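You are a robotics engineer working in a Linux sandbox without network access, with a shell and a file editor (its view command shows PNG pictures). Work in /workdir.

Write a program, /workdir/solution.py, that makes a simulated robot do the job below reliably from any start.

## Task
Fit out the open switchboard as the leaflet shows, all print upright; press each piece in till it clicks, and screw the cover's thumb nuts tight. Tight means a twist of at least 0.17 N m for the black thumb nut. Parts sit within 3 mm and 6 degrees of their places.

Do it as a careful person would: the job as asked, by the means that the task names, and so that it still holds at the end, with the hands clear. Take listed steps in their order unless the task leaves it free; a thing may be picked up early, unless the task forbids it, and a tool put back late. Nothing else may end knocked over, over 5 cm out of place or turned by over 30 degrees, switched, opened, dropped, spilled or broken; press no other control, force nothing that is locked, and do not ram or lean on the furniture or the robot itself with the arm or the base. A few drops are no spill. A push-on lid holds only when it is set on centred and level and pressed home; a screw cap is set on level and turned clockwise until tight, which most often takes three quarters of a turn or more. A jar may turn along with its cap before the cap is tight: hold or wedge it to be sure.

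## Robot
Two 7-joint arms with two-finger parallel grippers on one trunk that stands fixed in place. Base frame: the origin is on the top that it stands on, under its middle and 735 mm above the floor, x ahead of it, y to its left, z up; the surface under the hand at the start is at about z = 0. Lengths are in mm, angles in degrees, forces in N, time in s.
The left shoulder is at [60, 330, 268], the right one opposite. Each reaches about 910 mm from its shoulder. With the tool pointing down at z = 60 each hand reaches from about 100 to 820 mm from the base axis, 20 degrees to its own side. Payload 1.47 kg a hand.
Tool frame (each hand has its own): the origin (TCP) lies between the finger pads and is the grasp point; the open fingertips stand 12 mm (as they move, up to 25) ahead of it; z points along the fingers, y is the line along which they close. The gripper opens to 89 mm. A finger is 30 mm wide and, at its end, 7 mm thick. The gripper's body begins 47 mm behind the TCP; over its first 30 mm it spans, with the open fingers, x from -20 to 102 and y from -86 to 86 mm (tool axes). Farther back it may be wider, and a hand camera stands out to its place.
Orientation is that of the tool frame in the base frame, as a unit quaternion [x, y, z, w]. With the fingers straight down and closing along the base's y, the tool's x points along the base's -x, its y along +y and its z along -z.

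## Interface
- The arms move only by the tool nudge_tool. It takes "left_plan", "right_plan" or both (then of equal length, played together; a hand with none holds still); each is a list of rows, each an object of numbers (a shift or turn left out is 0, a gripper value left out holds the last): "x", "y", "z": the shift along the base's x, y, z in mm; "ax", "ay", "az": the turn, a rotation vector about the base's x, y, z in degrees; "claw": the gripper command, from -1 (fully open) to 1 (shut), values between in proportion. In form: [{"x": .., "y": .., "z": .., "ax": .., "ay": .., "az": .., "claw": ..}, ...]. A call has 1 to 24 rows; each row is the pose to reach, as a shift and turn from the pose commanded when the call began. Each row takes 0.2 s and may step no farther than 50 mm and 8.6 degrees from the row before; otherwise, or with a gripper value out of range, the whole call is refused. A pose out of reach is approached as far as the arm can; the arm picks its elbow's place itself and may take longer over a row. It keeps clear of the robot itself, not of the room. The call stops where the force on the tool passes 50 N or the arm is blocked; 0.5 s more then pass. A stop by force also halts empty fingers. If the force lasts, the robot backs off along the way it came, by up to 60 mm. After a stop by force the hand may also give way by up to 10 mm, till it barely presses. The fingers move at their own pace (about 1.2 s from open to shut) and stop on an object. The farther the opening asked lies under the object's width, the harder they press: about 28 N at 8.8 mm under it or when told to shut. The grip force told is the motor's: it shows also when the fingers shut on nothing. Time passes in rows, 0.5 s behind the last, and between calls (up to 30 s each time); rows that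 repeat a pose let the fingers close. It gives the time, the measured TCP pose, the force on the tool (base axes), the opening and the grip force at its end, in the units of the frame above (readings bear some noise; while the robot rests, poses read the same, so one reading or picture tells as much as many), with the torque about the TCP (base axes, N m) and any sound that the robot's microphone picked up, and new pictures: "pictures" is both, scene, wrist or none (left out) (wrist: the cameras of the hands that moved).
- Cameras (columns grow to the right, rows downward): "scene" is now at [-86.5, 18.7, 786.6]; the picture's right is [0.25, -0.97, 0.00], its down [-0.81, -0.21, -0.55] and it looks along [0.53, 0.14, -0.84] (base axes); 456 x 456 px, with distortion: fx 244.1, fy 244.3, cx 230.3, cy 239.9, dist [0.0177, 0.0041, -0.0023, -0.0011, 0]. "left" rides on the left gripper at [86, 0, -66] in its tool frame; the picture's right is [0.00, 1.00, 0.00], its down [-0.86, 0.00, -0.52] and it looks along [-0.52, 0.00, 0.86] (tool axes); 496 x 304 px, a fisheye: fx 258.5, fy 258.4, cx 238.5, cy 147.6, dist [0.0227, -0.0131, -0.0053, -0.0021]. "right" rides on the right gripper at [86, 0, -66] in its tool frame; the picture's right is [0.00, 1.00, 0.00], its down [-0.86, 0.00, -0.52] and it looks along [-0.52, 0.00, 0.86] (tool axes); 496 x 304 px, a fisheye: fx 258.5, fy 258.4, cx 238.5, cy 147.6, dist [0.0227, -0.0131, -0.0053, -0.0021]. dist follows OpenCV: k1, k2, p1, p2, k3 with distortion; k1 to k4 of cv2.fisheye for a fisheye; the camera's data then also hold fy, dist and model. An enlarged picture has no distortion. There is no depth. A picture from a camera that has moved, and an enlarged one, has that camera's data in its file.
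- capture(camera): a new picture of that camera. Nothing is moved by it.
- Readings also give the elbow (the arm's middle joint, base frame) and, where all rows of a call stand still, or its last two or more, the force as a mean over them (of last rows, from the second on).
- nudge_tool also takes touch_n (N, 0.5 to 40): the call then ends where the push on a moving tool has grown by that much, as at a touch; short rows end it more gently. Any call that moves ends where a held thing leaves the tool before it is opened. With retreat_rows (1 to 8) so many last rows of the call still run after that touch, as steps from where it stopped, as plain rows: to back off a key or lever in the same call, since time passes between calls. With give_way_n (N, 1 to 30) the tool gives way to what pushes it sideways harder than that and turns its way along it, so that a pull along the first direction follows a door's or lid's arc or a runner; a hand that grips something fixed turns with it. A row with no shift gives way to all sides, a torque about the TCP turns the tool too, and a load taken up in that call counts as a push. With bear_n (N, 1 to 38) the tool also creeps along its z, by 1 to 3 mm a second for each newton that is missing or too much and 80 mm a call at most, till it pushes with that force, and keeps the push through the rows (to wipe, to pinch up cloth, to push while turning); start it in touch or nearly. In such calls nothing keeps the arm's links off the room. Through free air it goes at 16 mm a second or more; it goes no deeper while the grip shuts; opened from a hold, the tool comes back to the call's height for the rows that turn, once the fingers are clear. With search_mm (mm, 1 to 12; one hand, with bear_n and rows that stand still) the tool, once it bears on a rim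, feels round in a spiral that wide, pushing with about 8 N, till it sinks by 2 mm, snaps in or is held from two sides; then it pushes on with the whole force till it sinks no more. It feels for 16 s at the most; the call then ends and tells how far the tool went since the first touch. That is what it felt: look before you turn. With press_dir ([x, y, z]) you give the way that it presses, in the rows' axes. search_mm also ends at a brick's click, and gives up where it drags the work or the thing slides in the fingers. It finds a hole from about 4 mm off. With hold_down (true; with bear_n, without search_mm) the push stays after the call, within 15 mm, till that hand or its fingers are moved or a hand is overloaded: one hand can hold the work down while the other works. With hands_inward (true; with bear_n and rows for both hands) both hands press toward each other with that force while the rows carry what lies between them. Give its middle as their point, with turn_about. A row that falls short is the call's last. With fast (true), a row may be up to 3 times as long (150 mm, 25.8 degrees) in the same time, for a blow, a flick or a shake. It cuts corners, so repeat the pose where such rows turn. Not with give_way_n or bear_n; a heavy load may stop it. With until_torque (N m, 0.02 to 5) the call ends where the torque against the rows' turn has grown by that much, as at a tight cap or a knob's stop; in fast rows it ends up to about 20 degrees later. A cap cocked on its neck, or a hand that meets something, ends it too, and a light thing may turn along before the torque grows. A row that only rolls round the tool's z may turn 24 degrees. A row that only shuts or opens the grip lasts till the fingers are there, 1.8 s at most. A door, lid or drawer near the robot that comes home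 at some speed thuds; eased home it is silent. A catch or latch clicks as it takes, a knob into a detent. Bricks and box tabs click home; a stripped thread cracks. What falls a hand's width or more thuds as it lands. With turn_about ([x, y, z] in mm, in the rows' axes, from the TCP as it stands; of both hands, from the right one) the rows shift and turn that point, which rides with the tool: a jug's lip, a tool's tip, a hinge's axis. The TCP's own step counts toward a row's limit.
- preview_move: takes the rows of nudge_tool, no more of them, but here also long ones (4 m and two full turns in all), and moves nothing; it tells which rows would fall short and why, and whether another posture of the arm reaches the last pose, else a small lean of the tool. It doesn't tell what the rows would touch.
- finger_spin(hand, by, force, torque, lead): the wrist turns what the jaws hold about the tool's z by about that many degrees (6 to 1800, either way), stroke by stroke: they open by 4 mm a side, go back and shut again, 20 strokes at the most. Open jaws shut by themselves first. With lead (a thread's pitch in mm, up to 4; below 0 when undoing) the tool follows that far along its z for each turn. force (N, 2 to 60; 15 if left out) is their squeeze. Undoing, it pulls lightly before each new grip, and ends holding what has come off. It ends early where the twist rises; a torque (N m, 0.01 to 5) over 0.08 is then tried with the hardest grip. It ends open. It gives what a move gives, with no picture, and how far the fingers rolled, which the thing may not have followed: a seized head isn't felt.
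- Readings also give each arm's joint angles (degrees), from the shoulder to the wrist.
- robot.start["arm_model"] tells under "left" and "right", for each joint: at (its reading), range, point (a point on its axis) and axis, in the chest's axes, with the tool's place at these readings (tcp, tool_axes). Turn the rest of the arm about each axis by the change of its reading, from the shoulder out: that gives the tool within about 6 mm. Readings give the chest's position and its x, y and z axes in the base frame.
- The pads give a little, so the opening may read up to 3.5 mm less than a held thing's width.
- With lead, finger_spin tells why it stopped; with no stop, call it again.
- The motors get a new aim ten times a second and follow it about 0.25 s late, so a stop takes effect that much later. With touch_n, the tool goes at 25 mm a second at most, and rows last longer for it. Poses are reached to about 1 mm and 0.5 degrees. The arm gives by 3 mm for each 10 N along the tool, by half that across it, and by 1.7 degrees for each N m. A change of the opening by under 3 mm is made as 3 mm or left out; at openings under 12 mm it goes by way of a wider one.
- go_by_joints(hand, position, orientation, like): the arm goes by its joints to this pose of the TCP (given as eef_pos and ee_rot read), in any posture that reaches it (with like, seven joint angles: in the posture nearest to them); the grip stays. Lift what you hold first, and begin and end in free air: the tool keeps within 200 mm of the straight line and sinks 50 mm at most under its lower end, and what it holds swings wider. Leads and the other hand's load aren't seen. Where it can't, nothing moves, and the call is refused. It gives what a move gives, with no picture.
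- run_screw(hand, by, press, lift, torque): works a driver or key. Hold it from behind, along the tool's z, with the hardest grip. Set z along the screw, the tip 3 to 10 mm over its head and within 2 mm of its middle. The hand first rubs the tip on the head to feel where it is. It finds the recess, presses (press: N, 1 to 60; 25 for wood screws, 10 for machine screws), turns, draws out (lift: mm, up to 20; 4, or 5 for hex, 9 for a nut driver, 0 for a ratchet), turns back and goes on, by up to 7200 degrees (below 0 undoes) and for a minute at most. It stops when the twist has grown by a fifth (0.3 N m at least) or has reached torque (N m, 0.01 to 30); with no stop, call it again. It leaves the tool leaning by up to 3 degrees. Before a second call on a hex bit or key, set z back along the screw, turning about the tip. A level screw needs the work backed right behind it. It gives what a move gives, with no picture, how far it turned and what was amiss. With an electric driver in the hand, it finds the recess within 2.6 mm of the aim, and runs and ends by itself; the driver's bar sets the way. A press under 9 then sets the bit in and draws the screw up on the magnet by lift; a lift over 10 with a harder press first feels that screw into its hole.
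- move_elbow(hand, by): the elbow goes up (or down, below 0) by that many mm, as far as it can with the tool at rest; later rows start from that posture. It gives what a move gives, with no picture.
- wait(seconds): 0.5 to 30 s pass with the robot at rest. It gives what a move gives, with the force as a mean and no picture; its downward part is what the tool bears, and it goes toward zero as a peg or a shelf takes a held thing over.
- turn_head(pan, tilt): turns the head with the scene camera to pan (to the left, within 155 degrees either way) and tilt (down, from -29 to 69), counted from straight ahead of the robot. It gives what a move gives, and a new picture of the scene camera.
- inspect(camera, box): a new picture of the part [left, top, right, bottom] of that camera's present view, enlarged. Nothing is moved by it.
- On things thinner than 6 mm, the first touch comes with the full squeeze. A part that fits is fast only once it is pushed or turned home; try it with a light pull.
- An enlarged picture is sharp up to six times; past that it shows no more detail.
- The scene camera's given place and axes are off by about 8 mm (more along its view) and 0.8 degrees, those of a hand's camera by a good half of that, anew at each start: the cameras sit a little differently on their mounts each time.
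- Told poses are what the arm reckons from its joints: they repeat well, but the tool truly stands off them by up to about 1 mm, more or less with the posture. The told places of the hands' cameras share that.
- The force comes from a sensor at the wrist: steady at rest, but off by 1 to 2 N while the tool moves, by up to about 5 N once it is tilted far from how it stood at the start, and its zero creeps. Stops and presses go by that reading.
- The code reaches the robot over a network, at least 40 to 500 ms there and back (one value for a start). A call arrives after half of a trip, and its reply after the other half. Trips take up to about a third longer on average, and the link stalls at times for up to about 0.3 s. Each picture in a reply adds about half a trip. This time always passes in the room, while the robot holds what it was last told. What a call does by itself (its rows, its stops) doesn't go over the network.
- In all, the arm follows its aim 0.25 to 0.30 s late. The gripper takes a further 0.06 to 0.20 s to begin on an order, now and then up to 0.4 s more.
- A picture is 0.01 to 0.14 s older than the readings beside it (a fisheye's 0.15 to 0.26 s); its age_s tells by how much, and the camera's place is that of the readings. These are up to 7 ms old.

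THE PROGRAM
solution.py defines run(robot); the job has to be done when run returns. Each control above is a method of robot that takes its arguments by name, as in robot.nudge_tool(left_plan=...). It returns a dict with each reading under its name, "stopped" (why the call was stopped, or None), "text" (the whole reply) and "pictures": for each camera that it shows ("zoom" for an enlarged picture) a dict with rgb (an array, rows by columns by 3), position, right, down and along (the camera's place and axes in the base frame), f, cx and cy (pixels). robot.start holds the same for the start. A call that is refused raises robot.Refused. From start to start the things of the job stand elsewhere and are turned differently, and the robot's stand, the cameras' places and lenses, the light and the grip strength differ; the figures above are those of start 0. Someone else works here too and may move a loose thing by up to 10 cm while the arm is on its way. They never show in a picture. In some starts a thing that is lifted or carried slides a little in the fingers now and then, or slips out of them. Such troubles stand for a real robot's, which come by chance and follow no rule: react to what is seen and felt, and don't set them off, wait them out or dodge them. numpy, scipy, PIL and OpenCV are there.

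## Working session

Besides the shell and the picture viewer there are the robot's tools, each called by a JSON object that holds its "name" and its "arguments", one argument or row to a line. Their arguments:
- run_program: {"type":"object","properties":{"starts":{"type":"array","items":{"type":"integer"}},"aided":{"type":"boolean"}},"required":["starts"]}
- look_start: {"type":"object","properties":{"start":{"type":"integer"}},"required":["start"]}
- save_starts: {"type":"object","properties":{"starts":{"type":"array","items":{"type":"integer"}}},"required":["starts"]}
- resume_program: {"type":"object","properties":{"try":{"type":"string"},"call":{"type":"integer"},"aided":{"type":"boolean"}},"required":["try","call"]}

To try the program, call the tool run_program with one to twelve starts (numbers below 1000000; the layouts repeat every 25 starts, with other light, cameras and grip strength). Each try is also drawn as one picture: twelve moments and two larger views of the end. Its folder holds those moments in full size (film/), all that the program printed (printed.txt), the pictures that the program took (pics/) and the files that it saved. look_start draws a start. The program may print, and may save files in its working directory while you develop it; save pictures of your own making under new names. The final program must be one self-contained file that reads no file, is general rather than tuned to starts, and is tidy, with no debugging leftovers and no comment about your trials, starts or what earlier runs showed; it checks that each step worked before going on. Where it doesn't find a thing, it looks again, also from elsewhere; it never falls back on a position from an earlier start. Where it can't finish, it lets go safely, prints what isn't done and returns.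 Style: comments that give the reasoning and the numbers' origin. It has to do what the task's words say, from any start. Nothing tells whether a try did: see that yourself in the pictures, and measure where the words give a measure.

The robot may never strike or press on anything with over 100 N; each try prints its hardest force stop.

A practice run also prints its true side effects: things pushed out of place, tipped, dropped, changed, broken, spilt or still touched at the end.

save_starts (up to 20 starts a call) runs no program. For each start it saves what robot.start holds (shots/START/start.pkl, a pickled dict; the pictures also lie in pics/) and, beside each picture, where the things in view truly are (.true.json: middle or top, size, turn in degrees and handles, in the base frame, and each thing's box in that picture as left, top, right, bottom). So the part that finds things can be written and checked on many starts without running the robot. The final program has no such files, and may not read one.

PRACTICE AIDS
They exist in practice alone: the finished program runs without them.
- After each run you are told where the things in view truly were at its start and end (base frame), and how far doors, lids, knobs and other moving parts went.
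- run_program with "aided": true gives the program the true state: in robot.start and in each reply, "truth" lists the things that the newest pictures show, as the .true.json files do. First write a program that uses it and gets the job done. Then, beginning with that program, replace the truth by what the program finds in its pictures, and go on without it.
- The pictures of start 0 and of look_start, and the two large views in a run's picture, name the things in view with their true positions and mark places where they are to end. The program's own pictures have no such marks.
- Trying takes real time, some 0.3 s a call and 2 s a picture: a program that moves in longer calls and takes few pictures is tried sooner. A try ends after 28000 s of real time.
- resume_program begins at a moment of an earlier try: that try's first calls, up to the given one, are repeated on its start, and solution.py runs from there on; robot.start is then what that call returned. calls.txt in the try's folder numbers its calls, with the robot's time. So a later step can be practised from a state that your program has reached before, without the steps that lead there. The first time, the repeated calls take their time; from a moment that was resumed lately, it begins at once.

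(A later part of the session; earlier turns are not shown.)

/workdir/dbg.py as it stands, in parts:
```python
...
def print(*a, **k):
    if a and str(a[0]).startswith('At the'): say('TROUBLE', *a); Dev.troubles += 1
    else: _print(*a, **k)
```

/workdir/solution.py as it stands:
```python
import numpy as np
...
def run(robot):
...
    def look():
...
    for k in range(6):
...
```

{"name": "resume_program", "arguments": {
  "try": "029_start21",
  "call": 420
}}

```text
start 21: the program ran to its end; ended at 995 s after 1 calls; force stops 0; side effects: none; picture: runs/035_start21/film.png
truly, at the start (base frame, mm): grey front cover middle [785.0, 515.0, 11.0], turned 136.0 degrees; cable entry plate middle [778.0, 307.0, 20.0], turned -76.0 degrees; red main switch middle [242.0, 149.0, 18.0], turned 135.0 degrees; black leakage switch middle [357.0, 35.0, 38.0], turned 44.0 degrees; surge protector base middle [171.0, 210.0, 18.0], turned 145.0 degrees; orange surge cartridge middle [410.0, -38.0, 7.0], turned -176.0 degrees; orange surge cartridge middle [260.0, 23.0, 7.0], turned 156.0 degrees; green circuit breaker middle [455.0, 62.0, 38.0], turned 41.0 degrees; green circuit breaker middle [316.0, 199.0, 38.0], turned 46.0 degrees; blue circuit breaker middle [491.0, 82.0, 38.0], turned 45.0 degrees; yellow circuit breaker middle [387.0, 132.0, 38.0], turned 50.0 degrees; blue circuit breaker middle [414.0, 159.0, 38.0], turned 45.0 degrees; yellow circuit breaker middle [252.0, 306.0, 38.0], turned 48.0 degrees; blue neutral bar middle [488.0, 168.0, 5.0], turned -33.0 degrees; green earth bar middle [563.0, 211.0, 5.0], turned 151.0 degrees; black thumb nut middle [664.0, 348.0, 9.0], turned -113.0 degrees
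truly, at the end (base frame, mm): grey front cover middle [509.0, 367.0, 64.0], turned 45.0 degrees; cable entry plate middle [444.0, 432.0, 35.0], turned 45.0 degrees; red main switch middle [432.0, 291.0, 45.0], turned 45.0 degrees; black leakage switch middle [458.0, 316.0, 45.0], turned 45.0 degrees; surge protector base middle [483.0, 342.0, 35.0], turned 45.0 degrees; orange surge cartridge middle [477.0, 336.0, 56.0], turned -135.0 degrees; orange surge cartridge middle [489.0, 348.0, 56.0], turned 45.0 degrees; green circuit breaker middle [503.0, 361.0, 45.0], turned 45.0 degrees; green circuit breaker middle [515.0, 374.0, 45.0], turned 45.0 degrees; blue circuit breaker middle [554.0, 413.0, 45.0], turned 45.0 degrees; yellow circuit breaker middle [541.0, 400.0, 45.0], turned 44.0 degrees; blue circuit breaker middle [528.0, 387.0, 45.0], turned 44.0 degrees; yellow circuit breaker middle [567.0, 426.0, 45.0], turned 45.0 degrees; white blanking piece middle [346.0, -94.0, 9.0], turned 68.0 degrees; black thumb nut middle [374.0, 296.0, 65.0], turned 115.0 degrees; white blanking piece middle [547.0, 117.0, 9.0], turned 131.0 degrees
284.0 4 the twist at the wrist rose to the torque asked for None
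```

```bash
cd /workdir; sed -i 's/torque=.12/torque=.38/' solution.py
```

```text
(no output)
```

{"name": "resume_program", "arguments": {
  "try": "029_start21",
  "call": 420
}}

```text
start 21: the program ran to its end; ended at 995 s after 1 calls; force stops 0; side effects: none; picture: runs/036_start21/film.png
truly, at the start (base frame, mm): grey front cover middle [785.0, 515.0, 11.0], turned 136.0 degrees; cable entry plate middle [778.0, 307.0, 20.0], turned -76.0 degrees; red main switch middle [242.0, 149.0, 18.0], turned 135.0 degrees; black leakage switch middle [357.0, 35.0, 38.0], turned 44.0 degrees; surge protector base middle [171.0, 210.0, 18.0], turned 145.0 degrees; orange surge cartridge middle [410.0, -38.0, 7.0], turned -176.0 degrees; orange surge cartridge middle [260.0, 23.0, 7.0], turned 156.0 degrees; green circuit breaker middle [455.0, 62.0, 38.0], turned 41.0 degrees; green circuit breaker middle [316.0, 199.0, 38.0], turned 46.0 degrees; blue circuit breaker middle [491.0, 82.0, 38.0], turned 45.0 degrees; yellow circuit breaker middle [387.0, 132.0, 38.0], turned 50.0 degrees; blue circuit breaker middle [414.0, 159.0, 38.0], turned 45.0 degrees; yellow circuit breaker middle [252.0, 306.0, 38.0], turned 48.0 degrees; blue neutral bar middle [488.0, 168.0, 5.0], turned -33.0 degrees; green earth bar middle [563.0, 211.0, 5.0], turned 151.0 degrees; black thumb nut middle [664.0, 348.0, 9.0], turned -113.0 degrees
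truly, at the end (base frame, mm): grey front cover middle [509.0, 367.0, 64.0], turned 45.0 degrees; cable entry plate middle [444.0, 432.0, 35.0], turned 45.0 degrees; red main switch middle [432.0, 291.0, 45.0], turned 45.0 degrees; black leakage switch middle [458.0, 316.0, 45.0], turned 45.0 degrees; surge protector base middle [483.0, 342.0, 35.0], turned 45.0 degrees; orange surge cartridge middle [477.0, 336.0, 56.0], turned -135.0 degrees; orange surge cartridge middle [489.0, 348.0, 56.0], turned 45.0 degrees; green circuit breaker middle [503.0, 361.0, 45.0], turned 45.0 degrees; green circuit breaker middle [515.0, 374.0, 45.0], turned 45.0 degrees; blue circuit breaker middle [554.0, 413.0, 45.0], turned 45.0 degrees; yellow circuit breaker middle [541.0, 400.0, 45.0], turned 44.0 degrees; blue circuit breaker middle [528.0, 387.0, 45.0], turned 44.0 degrees; yellow circuit breaker middle [567.0, 426.0, 45.0], turned 45.0 degrees; white blanking piece middle [346.0, -94.0, 9.0], turned 68.0 degrees; black thumb nut middle [374.0, 296.0, 65.0], turned 90.0 degrees; white blanking piece middle [547.0, 117.0, 9.0], turned 131.0 degrees
316.0 4 the twist at the wrist rose to the torque asked for None
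```

```bash
cd /workdir; sed -i 's/torque=.38/torque=.8/' solution.py
```

```text
(no output)
```

{"name": "resume_program", "arguments": {
  "try": "029_start21",
  "call": 420
}}

```text
start 21: the program ran to its end; ended at 1026 s after 1 calls; force stops 0; side effects: none; picture: runs/037_start21/film.png
truly, at the start (base frame, mm): grey front cover middle [785.0, 515.0, 11.0], turned 136.0 degrees; cable entry plate middle [778.0, 307.0, 20.0], turned -76.0 degrees; red main switch middle [242.0, 149.0, 18.0], turned 135.0 degrees; black leakage switch middle [357.0, 35.0, 38.0], turned 44.0 degrees; surge protector base middle [171.0, 210.0, 18.0], turned 145.0 degrees; orange surge cartridge middle [410.0, -38.0, 7.0], turned -176.0 degrees; orange surge cartridge middle [260.0, 23.0, 7.0], turned 156.0 degrees; green circuit breaker middle [455.0, 62.0, 38.0], turned 41.0 degrees; green circuit breaker middle [316.0, 199.0, 38.0], turned 46.0 degrees; blue circuit breaker middle [491.0, 82.0, 38.0], turned 45.0 degrees; yellow circuit breaker middle [387.0, 132.0, 38.0], turned 50.0 degrees; blue circuit breaker middle [414.0, 159.0, 38.0], turned 45.0 degrees; yellow circuit breaker middle [252.0, 306.0, 38.0], turned 48.0 degrees; blue neutral bar middle [488.0, 168.0, 5.0], turned -33.0 degrees; green earth bar middle [563.0, 211.0, 5.0], turned 151.0 degrees; black thumb nut middle [664.0, 348.0, 9.0], turned -113.0 degrees
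truly, at the end (base frame, mm): grey front cover middle [509.0, 367.0, 64.0], turned 45.0 degrees; cable entry plate middle [444.0, 432.0, 35.0], turned 45.0 degrees; red main switch middle [432.0, 291.0, 45.0], turned 45.0 degrees; black leakage switch middle [458.0, 316.0, 45.0], turned 45.0 degrees; surge protector base middle [483.0, 342.0, 35.0], turned 45.0 degrees; orange surge cartridge middle [477.0, 336.0, 56.0], turned -135.0 degrees; orange surge cartridge middle [489.0, 348.0, 56.0], turned 45.0 degrees; green circuit breaker middle [503.0, 361.0, 45.0], turned 45.0 degrees; green circuit breaker middle [515.0, 374.0, 45.0], turned 45.0 degrees; blue circuit breaker middle [554.0, 413.0, 45.0], turned 45.0 degrees; yellow circuit breaker middle [541.0, 400.0, 45.0], turned 44.0 degrees; blue circuit breaker middle [528.0, 387.0, 45.0], turned 44.0 degrees; yellow circuit breaker middle [567.0, 426.0, 45.0], turned 45.0 degrees; white blanking piece middle [346.0, -94.0, 9.0], turned 68.0 degrees; black thumb nut middle [374.0, 296.0, 65.0], turned 85.0 degrees; white blanking piece middle [547.0, 117.0, 9.0], turned 131.0 degrees
900.0 6 None None
```

```bash
cd /workdir; cat > solution.py <<'E'
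import numpy as np
def yaw(robot):
    for cam in ('scene','left','right'):
        t=[t['yaw'] for t in robot.capture(camera=cam).get('truth',[]) if 'nut' in t['name'] and t['centre'][2]>50]
        if t: return t[0]
def run(robot):
    home=np.array(robot.start['left_eef_pos'])
    def back(r):
        d=home-np.array(r['left_eef_pos']); robot.nudge_tool(left_plan=[dict(x=d[0],y=d[1],z=d[2],claw=1-72/89)]*3)
    def look():
        robot.nudge_tool(left_plan=[{'z':40},{'z':70}]); y=yaw(robot); back(robot.nudge_tool(left_plan=[{'z':-30},{'z':-65}])); return y
    for k in range(6):
        r=robot.finger_spin(hand='left',by=1080,force=20,torque=.26,lead=.25); back(r); a=look()
        q=robot.finger_spin(hand='left',by=45,force=20,torque=.38,lead=.25); back(q); b=look()
        print(r['fingers rolled'],(r['stopped'] or '')[:9],a,'| then',q['fingers rolled'],q['strokes'],(q['stopped'] or '')[:9],q.get('heard'),b)
        r=robot.finger_spin(hand='left',by=-(70+11*k),force=28,lead=-.25); back(r)
E
```

```text
(no output)
```

{"name": "resume_program", "arguments": {
  "try": "029_start21",
  "call": 420,
  "aided": true
}}

```text
start 21: the program ran to its end; ended at 1314 s after 84 calls; force stops 0; side effects: none; picture: runs/038_start21/film.png
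truly, at the start (base frame, mm): grey front cover middle [785.0, 515.0, 11.0], turned 136.0 degrees; cable entry plate middle [778.0, 307.0, 20.0], turned -76.0 degrees; red main switch middle [242.0, 149.0, 18.0], turned 135.0 degrees; black leakage switch middle [357.0, 35.0, 38.0], turned 44.0 degrees; surge protector base middle [171.0, 210.0, 18.0], turned 145.0 degrees; orange surge cartridge middle [410.0, -38.0, 7.0], turned -176.0 degrees; orange surge cartridge middle [260.0, 23.0, 7.0], turned 156.0 degrees; green circuit breaker middle [455.0, 62.0, 38.0], turned 41.0 degrees; green circuit breaker middle [316.0, 199.0, 38.0], turned 46.0 degrees; blue circuit breaker middle [491.0, 82.0, 38.0], turned 45.0 degrees; yellow circuit breaker middle [387.0, 132.0, 38.0], turned 50.0 degrees; blue circuit breaker middle [414.0, 159.0, 38.0], turned 45.0 degrees; yellow circuit breaker middle [252.0, 306.0, 38.0], turned 48.0 degrees; blue neutral bar middle [488.0, 168.0, 5.0], turned -33.0 degrees; green earth bar middle [563.0, 211.0, 5.0], turned 151.0 degrees; black thumb nut middle [664.0, 348.0, 9.0], turned -113.0 degrees
truly, at the end (base frame, mm): grey front cover middle [509.0, 367.0, 64.0], turned 45.0 degrees; cable entry plate middle [444.0, 432.0, 35.0], turned 45.0 degrees; red main switch middle [432.0, 291.0, 45.0], turned 45.0 degrees; black leakage switch middle [458.0, 316.0, 45.0], turned 45.0 degrees; surge protector base middle [483.0, 342.0, 35.0], turned 45.0 degrees; orange surge cartridge middle [477.0, 336.0, 56.0], turned -135.0 degrees; orange surge cartridge middle [489.0, 348.0, 56.0], turned 45.0 degrees; green circuit breaker middle [503.0, 361.0, 45.0], turned 45.0 degrees; green circuit breaker middle [515.0, 374.0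, 45.0], turned 45.0 degrees; blue circuit breaker middle [554.0, 413.0, 45.0], turned 45.0 degrees; yellow circuit breaker middle [541.0, 400.0, 45.0], turned 44.0 degrees; blue circuit breaker middle [528.0, 387.0, 45.0], turned 44.0 degrees; yellow circuit breaker middle [567.0, 426.0, 45.0], turned 45.0 degrees; white blanking piece middle [346.0, -94.0, 9.0], turned 68.0 degrees; black thumb nut middle [374.0, 296.0, 66.0], turned -144.0 degrees; white blanking piece middle [547.0, 117.0, 9.0], turned 131.0 degrees
298.0 the twist 93.0 | then 45.0 2  None 89.0
54.0 the twist 105.0 | then 1.0 2 the twist None 92.0
85.0 the twist 89.0 | then 45.0 2  None 88.0
81.0 the twist 95.0 | then 1.0 2 the twist None 90.0
83.0 the twist 97.0 | then 1.0 2 the twist None 90.0
100.0 the twist 99.0 | then 1.0 2 the twist None 92.0
```

```bash
cd /workdir && ls && wc -l src/*.py && cat build.sh && cat ed.py && cat x1.py
```

```text
base.py
boxfit.pkl
build.sh
cal.pkl
dbg.py
e1.py
e2.py
ed.py
fitbox.py
fitbox2.py
fitcover.py
fitparts.py
fitparts2.py
geo.py
gm.py
kin.py
lab.pkl
lab.py
last.py
lay.py
lay2.py
mont.py
mos.py
o1.txt
o2.txt
partfit.pkl
pics
pk.py
pv.py
rp.py
runs
sh.sh
shots
sol.py
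solution.py
src
src_bak1
src_bak2
src_bak3
src_bak4
start0
survey.py
t10.py
t11.py
t12.py
t13.py
t14.py
t15.py
t16.py
t17.py
t18.py
t19.py
t2.py
t20.py
t21.py
t22.py
t23.py
t24.py
t25.py
t26.py
t27.py
t28.py
t29.py
t3.py
t30.py
t31.py
t32.py
t33.py
t34.py
t35.py
t36.py
t37.py
t38.py
t39.py
t4.py
t40.py
t41.py
t42.py
t43.py
t44.py
t45.py
t46.py
t47.py
t48.py
t49.py
t5.py
t50.py
t6.py
t6b.py
t7.py
t8.py
t9.py
tab.py
tri.py
tv.py
v
x1.py
x2.py
x3.py
x4.py
x5.py
x6.py
    54 src/1_frames.py
   207 src/2_shapes.py
   351 src/3_vision.py
   251 src/4_finding.py
   309 src/5_arms.py
   117 src/6_holds.py
   223 src/7_bench.py
   193 src/8_planner.py
   334 src/9_job.py
  2039 total
#!/bin/bash
cd /workdir; python3 - <<'P'
import glob
open('sol.py','w').write('\n\n'.join(open(f).read() for f in sorted(glob.glob('src/[0-9]*.py'))))
P
if [ "$1" = go ]; then cp sol.py solution.py; elif [ -n "$1" ]; then cat sol.py dbg.py "$@" > solution.py; fi
def sub(f,a,b):
    s=open(f).read(); assert s.count(a)==1,(f,a,s.count(a)); open(f,'w').write(s.replace(a,b))
def between(f,a,b,new):
    s=open(f).read(); i=s.index(a); j=s.index(b,i) if b else len(s); open(f,'w').write(s[:i]+new+s[j:])
def run(robot):
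    robot = Tap(robot)
    job = Job(robot)
    try: job.work(); job.finish()
    except Exception: say(traceback.format_exc()); print('CRASH')
    print('fitted', len(job.bench.fitted), 'troubles', Dev.troubles, f'real {time.time() - Dev.t0:.0f}')
```

```bash
cd /workdir && cat src/9_job.py
```

```text
# ---------------------------------------------------------------------------------------------
# The work.
# ---------------------------------------------------------------------------------------------
# How loose a piece's pose is in the tool frame: the pads centre it and square it to their faces.
STEADY, SLID = (2, .5, 2, 1, 1.5, 1), (4, .5, 4, 1, 5, 1)
BOX_LOOSE = 1.5, 1.5, .4, .05, .05, .2  # how the box seems to shift with the arm's posture
TIGHT = .26  # N m: half as much again as the task asks for
MOVES = 40  # for one piece; a plain one takes three
# How high above its seat a piece is lined up, just clear of what guides it in; and how far to
# the free side it comes down till then, past its neighbour.
ENTRY = {"bar": (10, 0), "plate": (39, 0), "switch": (10, 3), "base": (10, 3), "breaker": (10, 3),
         "cartridge": (38, 0), "cover": (23, 0), "nut": (14, 0), "blank": (14, 1)}


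class Job:
    def __init__(self, robot):
        self.rig = Rig(robot)
        self.bench = Bench(self.rig)
        self.planner = Planner(self.bench)
        self.surveys = 0  # for the piece in turn
        self.tries = 0  # since the fingers last closed on a piece
        self.stumbled = False  # whether the last try to set a piece down ended too high

    def work(self):
        """Fits the pieces in the leaflet's order, and stops at one that can't be fitted."""
        for step in STEPS:
            self.planner.failed.clear()
            self.surveys = 0
            for _ in range(MOVES):
                if step in self.bench.fitted or self.surveys > 3:
                    break
                try:
                    self.advance(step)
                except Trouble as trouble:
                    print(f"At the {step[0]}: {trouble}.")
            if step not in self.bench.fitted:
                return

    def advance(self, step):
        """One move towards fitting a piece; which one depends only on how things stand now."""
        bench, planner, (left, right) = self.bench, self.planner, self.rig.arms
        for arm in self.rig.arms:
            self.withdraw(arm)
        bench.sort_out()
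        pieces = [piece for piece in bench.loose if piece.kind == step[0]]
        leaning = (piece for piece in bench.loose if abs(piece.pose[2, :3]).max() < .98)
        self.tries += 1
        if self.tries <= 3 and left.piece and left.hold.turn is not None:
            self.insert(step)
        elif self.tries <= 3 and right.piece and right.piece.kind == step[0] \
                and (meeting := planner.handover(right.piece, right.hold, 1)):
            self.hand_over(*meeting)
        elif left.piece or right.piece:
            self.put_down(left if left.piece else right)
        elif self.rig.doubts:
            bench.look_around(self.rig.doubts.pop())
        elif not pieces and (grasp := best_of(map(planner.to_carry, leaning))):  # it may lie underneath
            place = grasp.piece.centre
            self.pick(grasp)
            self.rig.doubts.append(place)
        elif not pieces:
            self.surveys += 1
            bench.survey(self.surveys - 1)
        else:
            strays = list(bench.in_the_way(step[0]))
            move = best_of(planner.to_carry(piece) for piece in strays if piece not in pieces) \
                or planner.next_move([piece for piece in strays if piece in pieces] or pieces)
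            if move.piece in pieces and move.piece.lead < SURE and not move.piece.examined:
                bench.make_sure(move.piece)
            elif isinstance(move, Drag):
                self.drag(*move)
            else:
                self.pick(move)

    def withdraw(self, arm):
        """Out from among things: a full hand goes straight up, an empty one back along its fingers."""
        if not arm.reaching:
            return
        arm.reaching = False
        if not arm.piece and arm.reading("grasp_force") > 5:
            arm.stand(opening=arm.reading("opening") + 9)
        top = raised(*arm.load) @ arm.pose if arm.piece else hover(arm.pose)
        arm.glide(top, pace=25 if arm.piece else 40)
        hand = arm.balls(arm.angles)[-len(HAND_BALLS):]
        if (top - arm.pose)[2, 3] > 5 or apart(hand, np.vstack([arm.column, arm.other.column])) < 20:
            # The robot holds a hand back from its shoulders, so the way goes on towards open ground.
            arm.glide(frame(unit((MIDDLE - top[:3, 3]) * [1, 1, 0]) * 25) @ top, touch_n=TOUCH)
        if arm.piece and lowest(*arm.load) < CARRYING - 15:
            arm.reaching = True
            raise Trouble(f"the {arm.piece.kind} can't be lifted")

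    def sight(self, arm, view, widely=True):
        """Measures how the piece sits in the fingers.  It may have slid down or swung round the
        line between the pads, so fits are begun from such poses too.  One view tells depth
        poorly, so they count only where they are clearly better."""
        (solid, expected), tool = arm.load, arm.pose
        pads = put(tool, Z * (fingertip(arm.hold.width) - 8))
        fits = [fit([view], solid, expected, loose=STEADY, axes=tool, reaches=(3, 2, 1.5))]
        for swing, slide in itertools.product((0, -12, 12, -24, 24), (0, 8)) if widely else ():
            start = frame(-Z * slide) @ turned(expected, pads, tool[:3, 1] * swing)
            fits.append(fit([view], solid, start, loose=SLID, axes=tool))
        merits = [edges + colour_share([view], solid, pose, []) / 2 - .1 * (k > 0) for k, (pose, edges) in enumerate(fits)]
        pose, edges = fits[np.argmax(merits)]
        if edges < .4:
            return
        arm.hold = arm.hold._replace(pose=inv(pose) @ tool)
        # From so near, a lever or window that was hidden on the bench shows plainly.
        seen, _ = identify([view], arm.piece.kind, pose, [])
        if seen.lead > .75 * SURE and (seen.kind != arm.piece.kind or norm(turn_between(seen.pose, pose)) > 90):
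            arm.piece = Piece(seen.kind, arm.piece.pose @ inv(pose) @ seen.pose, seen.lead)
            arm.hold = arm.hold._replace(pose=inv(seen.pose) @ tool, turn=None)
            raise Trouble(f"the {seen.kind} in the fingers was taken for something else")

    def reach_in(self, arm, *goals):
        """A free hand ends within 2 mm of its aim; one that doesn't has landed on something."""
        self.rig.doubts.append(goals[-1][:3, 3])
        arm.move(*goals, within=2.7)

    def grip(self, arm, piece, hold):
        arrived = arm.pose
        arm.stand(opening=0)
        if not max(hold.width - 4, 1) < arm.reading("opening") < hold.width + 2:
            raise Trouble(f"the fingers stopped at {arm.reading('opening')} mm on the {piece.kind}")
        self.rig.doubts.pop()
        if hold.turn is not None:  # from here on the piece is counted the way round it is fitted
            piece.pose = piece.pose @ hold.turn
            hold = hold._replace(pose=inv(hold.turn) @ hold.pose, turn=np.eye(4))
        # The hand stops up to a millimetre off its aim, and the pads centre the piece only in y.
        miss = put(inv(approach(piece, hold)), arrived[:3, 3]) * [1, 0, 1]
        hold = hold._replace(pose=hold.pose @ frame(miss), roll=0)
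        arm.piece, arm.hold, arm.taken, self.tries = piece, hold, hold.pose, 0

    def let_go(self, arm):
        arm.piece, arm.reaching = None, True
        arm.stand(opening=arm.hold.width + 9)
        self.withdraw(arm)

    def pick(self, grasp):
        """Takes the piece, unless a look from above shows that things have changed."""
        _, arm, piece, hold, opening = grasp
        planned = approach(piece, hold)
        self.planner.failed.append(planned)
        arm.travel(hover(planned))
        arm.stand(opening=opening)
        self.bench.check([arm.look(piece.centre)], piece)
        tool = approach(piece, hold)
        if self.rig.doubts or norm(tool[:3, 3] - planned[:3, 3]) > 6 or norm(turn_between(tool, planned)) > 8:
            return
        self.bench.loose.remove(piece)  # if the fingers miss, it is sought afresh
        self.bench.searched.clear()
        self.reach_in(arm, hover(tool), tool)
        self.grip(arm, piece, hold)
        self.planner.failed.pop()

    def drag(self, arm, piece, tool, shift):
        """The pads hold better than the top does, so a light push takes the piece along.  It may
        lag or turn, so it is then sought afresh."""
        arm.travel(hover(tool))
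        arm.stand(opening=2)
        self.bench.check([arm.look(piece.centre)], piece)
        if self.rig.doubts:
            return
        arm.reaching = True
        self.bench.loose.remove(piece)
        self.rig.doubts.append(piece.centre + shift / 2)
        arm.glide(frame(-Z * 3) @ tool, touch_n=3)
        if abs(arm.pose - tool)[2, 3] > 5:
            raise Trouble(f"the fingers have missed the top of the {piece.kind}")
        arm.glide(frame(shift) @ arm.pose, pace=3, bear_n=4)

    def hand_over(self, take, pose):
        left, right = self.rig.arms
        piece = right.piece
        self.planner.failed.append(pose @ take.pose)
        right.travel(pose @ right.hold.pose)
        left.travel(backed(pose @ take.pose, 90), meeting=True)
        left.stand(opening=take.width + 12)
        self.sight(right, left.look(put(pose, piece.solid.centre), 70))
        piece.pose = right.load[1]
        # The left hand takes a shorter bite if the right one has come nearer.
        take = take._replace(pose=backed(take.pose, np.clip(3 - hands_apart(right.hold, take), 0, 4)))
        tool = piece.pose @ take.pose
        if hands_apart(right.hold, take) < 1 or norm(turn_between(tool, left.pose)) > 15:
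            raise Trouble(f"the {piece.kind} has slid in the fingers")
        self.reach_in(left, backed(tool, 60), tool)
        self.grip(left, piece, take)
        self.planner.failed.pop()
        left.reaching = False
        self.let_go(right)

    def put_down(self, arm):
        """Lowers the piece on a free spot till it touches.  An early touch means that it has slid
        or that something is in the way; twice running, it is the former."""
        piece = arm.piece
        self.sight(arm, arm.look(arm.pose[:3, 3], 130))
        pose = self.planner.free_place(arm)
        tool = pose @ arm.hold.pose
        self.planner.failed.append(tool)
        arm.travel(raised(piece.solid, pose) @ tool)
        arm.reaching = True
        arm.glide(frame(-Z * 3) @ tool, touch_n=4)
        early = (arm.pose - tool)[2, 3]
        if early > 8:
            self.rig.doubts.append(tool[:3, 3])
            self.stumbled = not self.stumbled
            if self.stumbled:
                raise Trouble(f"the {piece.kind} touches {early:.0f} mm above the top")
        self.stumbled = False
        self.planner.failed.pop()
        piece.pose = frame((arm.pose - tool)[:3, 3] * [1, 1, 0]) @ pose
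        self.bench.loose.append(piece)
        self.let_go(arm)

    def aim(self, seat, box, widely):
        """The tool pose that seats the piece, and the box's pose, from a view that shows both: so
        the errors of arm and camera largely cancel."""
        arm, bench = self.rig.left, self.bench
        view = arm.look(put(seat, Z * 40), 130)
        self.sight(arm, view, widely)
        self.check_hold()
        box, _ = fit([view], board(*bench.fitted), box, [arm.load], BOX_LOOSE, reaches=(2.5, 1.5))
        return box @ inv(bench.box) @ seat @ arm.hold.pose, box

    def check_hold(self):
        """A little sliding is made up for; after more, the piece is set down and taken afresh."""
        arm = self.rig.left
        slid = inv(arm.taken) @ arm.hold.pose
        if norm(put(slid, Z * 20) - Z * 20) > 6 or norm(turn_between(np.eye(4), slid)) > 9:
            arm.hold = arm.hold._replace(turn=None)
            raise Trouble(f"the {arm.piece.kind} sits badly in the fingers")

    def insert(self, step):
        arm, bench, kind = self.rig.left, self.bench, step[0]
        piece, seat = arm.piece, bench.seat(kind)
        if kind == "cover":
            self.sight(arm, arm.look(arm.load[1][:3, 3], 150))
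        self.check_hold()
        for pose in self.planner.route(kind, arm.load[1]):
            arm.travel(pose @ arm.hold.pose)
        tool, box = self.aim(seat, bench.box, widely=True)
        height, side = ENTRY[kind.split()[-1]]
        above, entry, aside = raised(piece.solid, seat), frame(Z * height), frame(seat[:3, 0] * side)
        # Short moves end up to 1.5 mm off and long ones 0.5, so the last look is from a little higher.
        arm.move(above @ aside @ tool, frame(Z * 12) @ entry @ aside @ tool)
        tool, box = self.aim(seat, box, widely=False)
        clicks = self.rig.clicks
        arm.glide(frame(Z * 6) @ entry @ aside @ tool, entry @ tool, frame(-Z * 2) @ tool, touch_n=5)
        proven = self.screw(tool) if kind == "nut" else self.press(tool, clicks)
        self.let_go(arm)
        if not proven and not self.is_home(kind, box):
            self.rig.doubts.append(seat[:3, 3])
            raise Trouble(f"the {kind} isn't seen in its seat")
        bench.fitted.append(step)

    def press(self, tool, clicks):
        """Feels the piece into its seat, presses harder by steps till it clicks, and tells if it
        did.  The hand gives way sideways, or the seat's guides would load it with some 15 N."""
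        arm = self.rig.left
        kind = arm.piece.kind
        guided = 17 if kind == "cartridge" else 4  # its pocket grips it for 20 mm, with some 8 N
        for width in (2, 4):
            if self.rig.clicks == clicks and guided < (arm.pose - tool)[2, 3] < ENTRY[kind.split()[-1]][0] + 2:
                arm.stand(12, bear_n=8, search_mm=width)
        if self.rig.clicks == clicks and (arm.pose - tool)[2, 3] > guided:
            raise Trouble(f"the {kind} has met something on its way in")
        latches = kind not in ("cover", "entry plate")
        for force in (10, 20, 30, 36) if latches else (10,):
            if self.rig.clicks == clicks:
                arm.stand(8, bear_n=force, give_way_n=2)
        arm.stand(8, bear_n=1, give_way_n=1)
        if latches and self.rig.clicks == clicks:
            # The click may have gone unheard.  If not, a pull stronger than any friction brings
            # the piece out, and it may be the wrong way round: it is set down and looked at again.
            here = arm.pose
            if not arm.glide(frame(Z * 10) @ here, touch_n=15, pace=2)["stopped"]:
                arm.hold, arm.piece.lead, arm.piece.examined = arm.hold._replace(turn=None), 0, False
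                raise Trouble(f"the {kind} didn't click")
            arm.glide(here, touch_n=5)
        return self.rig.clicks > clicks

    def screw(self, tool):
        """Turns the nut till it is tight, and tells if that took the six turns of its whole way
        down the M6 stud.  A call makes two and a half."""
        arm, rolled = self.rig.left, 0
        if (arm.pose - tool)[2, 3] > 9:  # on the stud's tip it is 10.4 above its seat, and drops on by 4
            arm.stand(12, bear_n=5, search_mm=3)
        if not 3 < (arm.pose - tool)[2, 3] < 9:
            raise Trouble("the nut has missed its stud")
        arm.stand(5, bear_n=3, give_way_n=2)
        arm.piece = None
        # The fingers follow the nut only a little: with their tips under 65 mm they would meet
        # the main switch's corner as they open.
        upper = frame(Z * (67.5 + fingertip(25) - tool[2, 3])) @ tool
        for _ in range(6):
            reply = self.rig.call("finger_spin", hand="left", by=1080, force=20, torque=TIGHT, lead=.25)
            rolled += reply["fingers rolled"]
            if "twist" in (reply["stopped"] or ""):
                return rolled > 5.5 * 360
            if abs(arm.reading("opening") - 36) > 4:
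                arm.stand(opening=36)
            if norm((arm.pose - upper)[:3, 3]) > 1.5:
                arm.glide(frame((upper - arm.pose)[:3, 3]) @ arm.pose, touch_n=TOUCH)
        self.rig.doubts.append(tool[:3, 3])
        raise Trouble("the nut doesn't get tight")

    def is_home(self, kind, box):
        """Whether a picture shows the piece in its seat.  Its guides fix it sideways, so one view
        tells its height."""
        solid, seat, others = SHAPES[kind], inv(self.bench.box) @ self.bench.seat(kind), board(*self.bench.fitted)
        view = self.rig.left.look(put(box @ seat, solid.centre), 130)
        box, _ = fit([view], others, box, [(solid, box @ seat)], BOX_LOOSE, reaches=(2.5, 1.5))
        pose, edges = fit([view], solid, box @ seat, [(others, box)], (.4, .4, 3, .5, .5, .5))
        return edges > .5 and (pose - box @ seat)[2, 3] < 3

    def finish(self):
        """Sets down whatever is still held, if need be right where it is, and takes the hands clear."""
        for last_resort, arm in itertools.product((False, False, True), self.rig.arms):
            try:
                if arm.piece and last_resort:
                    arm.glide(frame(-Z * lowest(*arm.load)) @ arm.pose, touch_n=4)
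                    self.let_go(arm)
                self.withdraw(arm)
                if arm.piece:
                    self.put_down(arm)
            except Trouble as trouble:
                print(f"While clearing up: {trouble}.")


def run(robot):
    job = Job(robot)
    job.work()
    job.finish()
    left = [kind for kind, at in STEPS if (kind, at) not in job.bench.fitted]
    print("Not fitted: " + ", ".join(left) + "." if left else "The switchboard is complete.")
```

```bash
cd /workdir && cat src/5_arms.py
```

```text
# ---------------------------------------------------------------------------------------------
# The arms.
# ---------------------------------------------------------------------------------------------
WIDEST = 89  # the gripper's opening
CAMERA_AT, CAMERA_LEAN = np.array([86, 0, -66]), 31  # in the tool frame, looking back across it
# Postures to wait in (the first six joints).  The left arm's second one turns its shoulder's
# housing away from the pieces at its foot, with the hand held high.
PARKS = {"left": [(-20, -12, 0, 105, 0, 85), (30, -12, 0, 68, 0, 115)], "right": [(0, -38, 0, 130, 0, 85)]}
MIDDLE = 370, 20, 230  # open ground that both arms reach
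CARRYING = 100  # the height of a load's underside: the tallest pieces stand 80 high
TOUCH = 8  # the force readings wander by 2 N while the tool moves
ROOM = 8  # between balls, which are a little larger than the parts


def chain_of_balls(radius, *corners):
    middles = np.vstack([np.linspace(a, b, int(norm(b - a) / 45) + 2) for a, b in zip(corners, corners[1:])])
    return np.c_[middles, np.full(len(middles), radius)]


def apart(first, second):
    """The room between two sets of balls."""
    return (cdist(first[:, :3], second[:, :3]) - first[:, 3:] - second[:, 3]).min()


HAND_BALLS = np.array([(0, 0, -125, 45), (0, -35, -70, 45), (0, 35, -70, 45), (0, -25, -5, 35), (0, 25, -5, 35),
                       (-30, 0, -100, 30), (50, 0, -80, 25), (88, 0, -80, 28)], float)
HEAD_POLE = np.vstack([chain_of_balls(60, 30 * Z, 90 * Z), chain_of_balls(35, 100 * Z, 750 * Z - 150 * X)])


class Trouble(Exception):
    """A step didn't work.  The hands are cleared and it is tried afresh."""


class Refusal(Trouble):
    """A move can't be made, and has not been begun."""


def pointing_down(at, yaw):
    """The tool pose with the fingers down and the camera looking towards this yaw."""
    return frame(at, Z * yaw) @ frame(turn=Y * 180)


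def backed(pose, by):
    return pose @ frame(-Z * by)


def viewpoint(eye, target, yaw):
    """The tool pose that puts its camera at eye, with target 8 degrees above the picture's
    middle, since the fingers hide the lower part."""
    sight = unit(np.subtract(target, eye))
    lean = unit(np.cross(-Z, sight)) * np.degrees(np.arccos(-sight[2]))
    return frame(eye, lean) @ pointing_down((0, 0, 0), yaw) @ frame(turn=Y * (CAMERA_LEAN - 8)) @ frame(-CAMERA_AT)


class Arm:
    def __init__(self, rig, side):
        self.rig, self.side, self.camera = rig, side, Camera()
        self.piece = self.hold = self.taken = None  # what it carries, how, and the tool's pose on it at first
        self.reaching = False  # whether the hand is in among things, and must first back out
        start = rig.robot.start
        model, chest = start["arm_model"][side], from_axes(start["chest position"], *start["chest axes"])
        self.points, self.axes = put(chest, model["point"]), unit(model["axis"] @ chest[:3, :3].T)
        self.at, self.tool = np.array(model["at"]), chest @ from_axes(model["tcp"], *model["tool_axes"])
        self.column = chain_of_balls(60, self.points[0] * [1, 1, 0], self.points[0])
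        self.lens = start["pictures"][side]

    def reading(self, name):
        return np.array(self.rig.last[f"{self.side}_{name}"], float)

    @property
    def pose(self):
        return frame(self.reading("eef_pos"), Rotation.from_quat(self.reading("ee_rot")).as_rotvec(degrees=True))

    @property
    def angles(self):
        return self.reading("joint angles")

    @property
    def other(self):
        return self.rig.right if self.side == "left" else self.rig.left

    @property
    def body(self):
        return gripper(round(float(self.reading("opening")))), self.pose

    @property
    def load(self):
        return self.piece.solid, self.pose @ inv(self.hold.pose)

    def chain(self, angles):
        """The tool's pose at these joint angles, and a point on each joint's axis and that axis."""
        turns = Rotation.from_rotvec(self.axes * (angles - self.at)[:, None], degrees=True).as_matrix()
        pose, link, points, axes = np.eye(4), np.eye(4), [], []
        for point, axis, turn in zip(self.points, self.axes, turns):
            points.append(put(pose, point))
            axes.append(pose[:3, :3] @ axis)
            link[:3, :3], link[:3, 3] = turn, point - turn @ point
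            pose = pose @ link
        return pose @ self.tool, np.array(points), np.array(axes)

    def posture(self, goal):
        """Joint angles for this pose with the elbow straight above the arm's line, or None.
        Left to itself the elbow wanders, till the shoulder's housing meets a leaflet."""
        x, y, _ = put(goal, -Z * 247) - self.points[0]  # 247 is from the wrist to the TCP
        angles = np.array([np.degrees(np.arctan2(y, x)) * self.axes[0, 2], 0, 0, 100, 0, 80, 0.])
        weights = np.repeat([1 / 400, 1], 3)
        for _ in range(25):
            pose, points, axes = self.chain(angles)
            turn = turn_between(pose, goal)
            if abs(turn @ pose[:3, 2]) > 30:
                angles[6] += turn @ axes[6]
                continue
            miss = np.r_[goal[:3, 3] - pose[:3, 3], np.radians(turn)] * weights
            if norm(miss) < 1e-3:
                break
            moves = (np.c_[np.cross(axes, pose[:3, 3] - points), axes] * weights).T * [1, 1, 0, 1, 1, 1, 1]
            step = np.degrees(moves.T @ np.linalg.solve(moves @ moves.T + 1e-3 * np.eye(6), miss))
            angles += step * min(1, 30 / abs(step).max())
        else:
            return None
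        angles = (angles + 180) % 360 - 180
        # The first two limits keep the shoulder off the leaflets behind the bench; the others
        # stay clear of the joints' ends and of a stretched elbow or wrist.
        low, high = np.array([[-70, -55, -1, 33, -120, 12, -170], [125, 110, 1, 168, 120, 165, 170]])
        return angles if ((angles > low) & (angles < high)).all() else None

    def balls(self, angles):
        """The arm as balls (x, y, z, radius), its hand last.  The joints' housings stand out
        sideways, and the two arms are mirror images."""
        pose, (_, shoulder, upper, elbow, _, wrist, flange), axes = self.chain(angles)
        axes = -self.axes[0, 2] * axes
        forearm = wrist + 215 * axes[4]
        return np.vstack([
            self.column,
            chain_of_balls(53, shoulder, shoulder - 72 * axes[1], (shoulder + 3 * upper) / 4, elbow,
                           elbow + 100 * axes[3], forearm + 100 * axes[3], forearm, (forearm + wrist) / 2),
            chain_of_balls(45, (forearm + wrist) / 2, wrist + 70 * axes[5], wrist, put(pose, -Z * 265), flange),
            np.c_[put(pose, HAND_BALLS[:, :3]), HAND_BALLS[:, 3]]])

    def underside(self, angles):
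        """The height of the lowest part of the hand and its load."""
        parts = [self.body, self.load] if self.piece else [self.body]
        moved = self.chain(angles)[0] @ inv(self.pose)
        return min(lowest(solid, moved @ pose) for solid, pose in parts)

    def arch(self, start, end):
        """The stops between two postures.  Where a turning wrist would dip the hand among the
        pieces, the shoulder lifts it."""
        way = np.linspace(start, end, 9)
        heights = [self.underside(angles) for angles in way]
        dip = min(heights[0], heights[-1], CARRYING) - min(heights)
        if dip < 8:
            return []
        stop = way[np.argmin(heights)]
        pose, points, axes = self.chain(stop)
        stop[1] += np.degrees((dip + 15) / np.cross(axes[1], pose[:3, 3] - points[1])[2])
        return self.arch(start, stop) + [stop] + self.arch(stop, end)

    def way(self, start, end):
        """The balls of the arm on a way by the joints, without those of its start."""
        legs = itertools.pairwise([start, *self.arch(start, end), end])
        return np.vstack([self.balls(angles) for leg in legs for angles in np.linspace(*leg, 8)[1:]])

    def parked(self):
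        return [np.vstack([HEAD_POLE, self.balls(np.r_[park, 0])]) for park in PARKS[self.side]]

    def reaches(self, *goals, room=ROOM):
        """Whether the arm has postures for these poses that are clear of the robot's fixed parts
        and of the other arm in one of its parks."""
        balls = []
        for goal in goals:
            angles = self.posture(goal)
            if angles is None:
                return False
            balls.append(self.balls(angles))
            if apart(balls[-1][-len(HAND_BALLS):], self.column) < room:
                return False
        return any(apart(np.vstack(balls), parked) > room for parked in self.other.parked)

    def stops(self, wrist):
        """Postures to pass by or wait in.  A load stays low, over the open middle of the bench."""
        middle = self.posture(pointing_down(MIDDLE, 180))[:6]
        return [np.r_[stop, wrist] for stop in [middle] + PARKS[self.side] * (not self.piece)]

    def plan(self, angles, meeting):
        """The moves (arm, posture) that bring this arm to the angles.  The robot doesn't keep the
        hands apart by itself.  So plans grow best first, by the room that they leave: a move of
        the other arm has to gain 8 mm of it, and a detour of this one 25."""
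        other = self.other
        stops = {self: [self.angles, *self.stops((self.angles[6] + angles[6]) / 2), angles],
                 other: [other.angles] + other.stops(other.angles[6]) * (not meeting)}
        least = min(-35 if meeting else 0, apart(self.balls(self.angles), other.balls(other.angles)) - 3)
        plans, seen = [(50, 0, {self: 0, other: 0}, [])], []
        while plans:
            plans.sort(key=lambda plan: plan[0] - plan[1])
            room, cost, at, moves = plans.pop()
            if stops[self][at[self]] is angles:
                return moves
            if at in seen:
                continue
            seen.append(at)
            for arm in (self, other):
                still = np.vstack([HEAD_POLE, arm.other.balls(stops[arm.other][at[arm.other]])])
                for k, stop in enumerate(stops[arm][1:], 1):
                    if (there := {**at, arm: k}) not in seen and (
                            left := apart(arm.way(stops[arm][at[arm]], stop), still)) > least:
                        price = 0 if stop is angles else 25 if arm is self else 8
                        plans.append((min(room, left), cost + price, there, moves + [(arm, stop)]))
        raise Refusal(f"the {self.side} arm has no clear way")

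    def travel(self, goal, meeting=False):
        """A long way, by the joints; to a meeting, the other arm stays and may be passed closely."""
        angles = self.posture(goal)
        if angles is None:
            raise Refusal(f"the {self.side} hand can't reach {goal[:3, 3].round()}")
        for arm, stop in self.plan(angles, meeting):
            for higher in arm.arch(arm.angles, stop):
                arm.swing(higher)
            arm.swing(stop, goal if stop is angles else None)

    def swing(self, angles, goal=None):
        goal = self.chain(angles)[0] if goal is None else goal
        try:
            self.rig.call("go_by_joints", hand=self.side, position=goal[:3, 3].tolist(), like=angles.tolist(),
                          orientation=Rotation.from_matrix(goal[:3, :3]).as_quat().tolist())
        except Refusal:
            # A wide swing strays too far from the straight line; two halves don't.
            if abs(angles - self.angles).max() < 25:
                raise
            self.swing((angles + self.angles) / 2)
            self.swing(angles, goal)
        self.check_arrival(goal)

    def glide(self, *goals, pace=40, opening=None, **options):
        """Straight lines through the goals, with rows of at most pace mm; gives the reply."""
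        here = start = self.pose
        rows = []
        for goal in goals:
            ends = [np.r_[pose[:3, 3] - start[:3, 3], turn_between(start, pose)] for pose in (here, goal)]
            step = ends[1] - ends[0]
            count = int(max(norm(step[:3]) / pace, norm(step[3:]) / 8)) + 1
            rows += [dict(zip(("x", "y", "z", "ax", "ay", "az"), row.tolist()))
                     for row in np.linspace(*ends, count + 1)[1:]]
            here = goal
        if opening is not None:
            rows[0]["claw"] = claw(opening)
        return self.rig.call("nudge_tool", **{f"{self.side}_plan": rows}, **options)

    def move(self, *goals, within=5):
        """A slow glide in among things, none of which it should touch."""
        self.reaching = True
        self.glide(*goals, touch_n=TOUCH)
        self.check_arrival(goals[-1], within)

    def check_arrival(self, goal, within=5):
        if norm(self.pose[:3, 3] - goal[:3, 3]) > within:
            self.reaching = True
            self.rig.doubts.append(self.pose[:3, 3])
            raise Trouble(f"the {self.side} hand stopped short: {self.rig.last['stopped']}")

    def has_lost_piece(self):
        """The pads give, so a held thing reads up to 3.5 mm under its width."""
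        return self.piece and (self.reading("opening") < max(self.hold.width - 4, 1) or self.reading("grasp_force") < 5)

    def stand(self, rows=1, opening=None, **options):
        """Rows that stay in place, to work the fingers or to press."""
        row = {"z": 0.} if opening is None else {"claw": claw(opening)}
        return self.rig.call("nudge_tool", **{f"{self.side}_plan": [row] * rows}, **options)

    def look(self, target=None, half=110):
        """An enlarged view round the target.  The lens is near enough to an ideal fisheye
        (a pixel for each 1/f radian) to aim with."""
        middle = np.array([238, 110.])
        if target is not None:
            x, y, z = put(inv(self.pose @ frame(CAMERA_AT, -Y * CAMERA_LEAN)), target)
            middle = [self.lens["cx"], self.lens["cy"]] \
                + self.lens["f"] * np.arctan2(np.hypot(x, y), z) * unit(np.array([y, -x]))
        left, top = np.clip(middle - half, 0, np.array(self.lens["rgb"].shape[1::-1]) - 2 * half).astype(int).tolist()
        reply = self.rig.robot.inspect(camera=self.side, box=[left, top, left + 2 * half, top + 2 * half])
        return View(reply["pictures"]["zoom"], self.camera, [arm.body for arm in self.rig.arms])


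def claw(opening):
    return float(np.clip(1 - 2 * opening / WIDEST, -1, 1))


class Rig:
    """The robot with its last readings."""

    def __init__(self, robot):
        self.robot, self.last = robot, robot.start
        self.arms = self.left, self.right = Arm(self, "left"), Arm(self, "right")
        self.clicks = 0
        self.doubts = []  # places where things may no longer be as they were seen

    def call(self, name, **arguments):
        try:
            self.last = getattr(self.robot, name)(**arguments)
        except self.robot.Refused as refusal:
            raise Refusal(str(refusal)) from None
        self.clicks += "snap" in (self.last.get("heard") or "")
        for arm in self.arms:
            if arm.has_lost_piece():
                kind, (_, pose) = arm.piece.kind, arm.load
                self.doubts.append(put(pose, arm.piece.solid.centre))
                arm.piece, arm.reaching = None, True
                raise Trouble(f"the {kind} has left the fingers")
        return self.last
```

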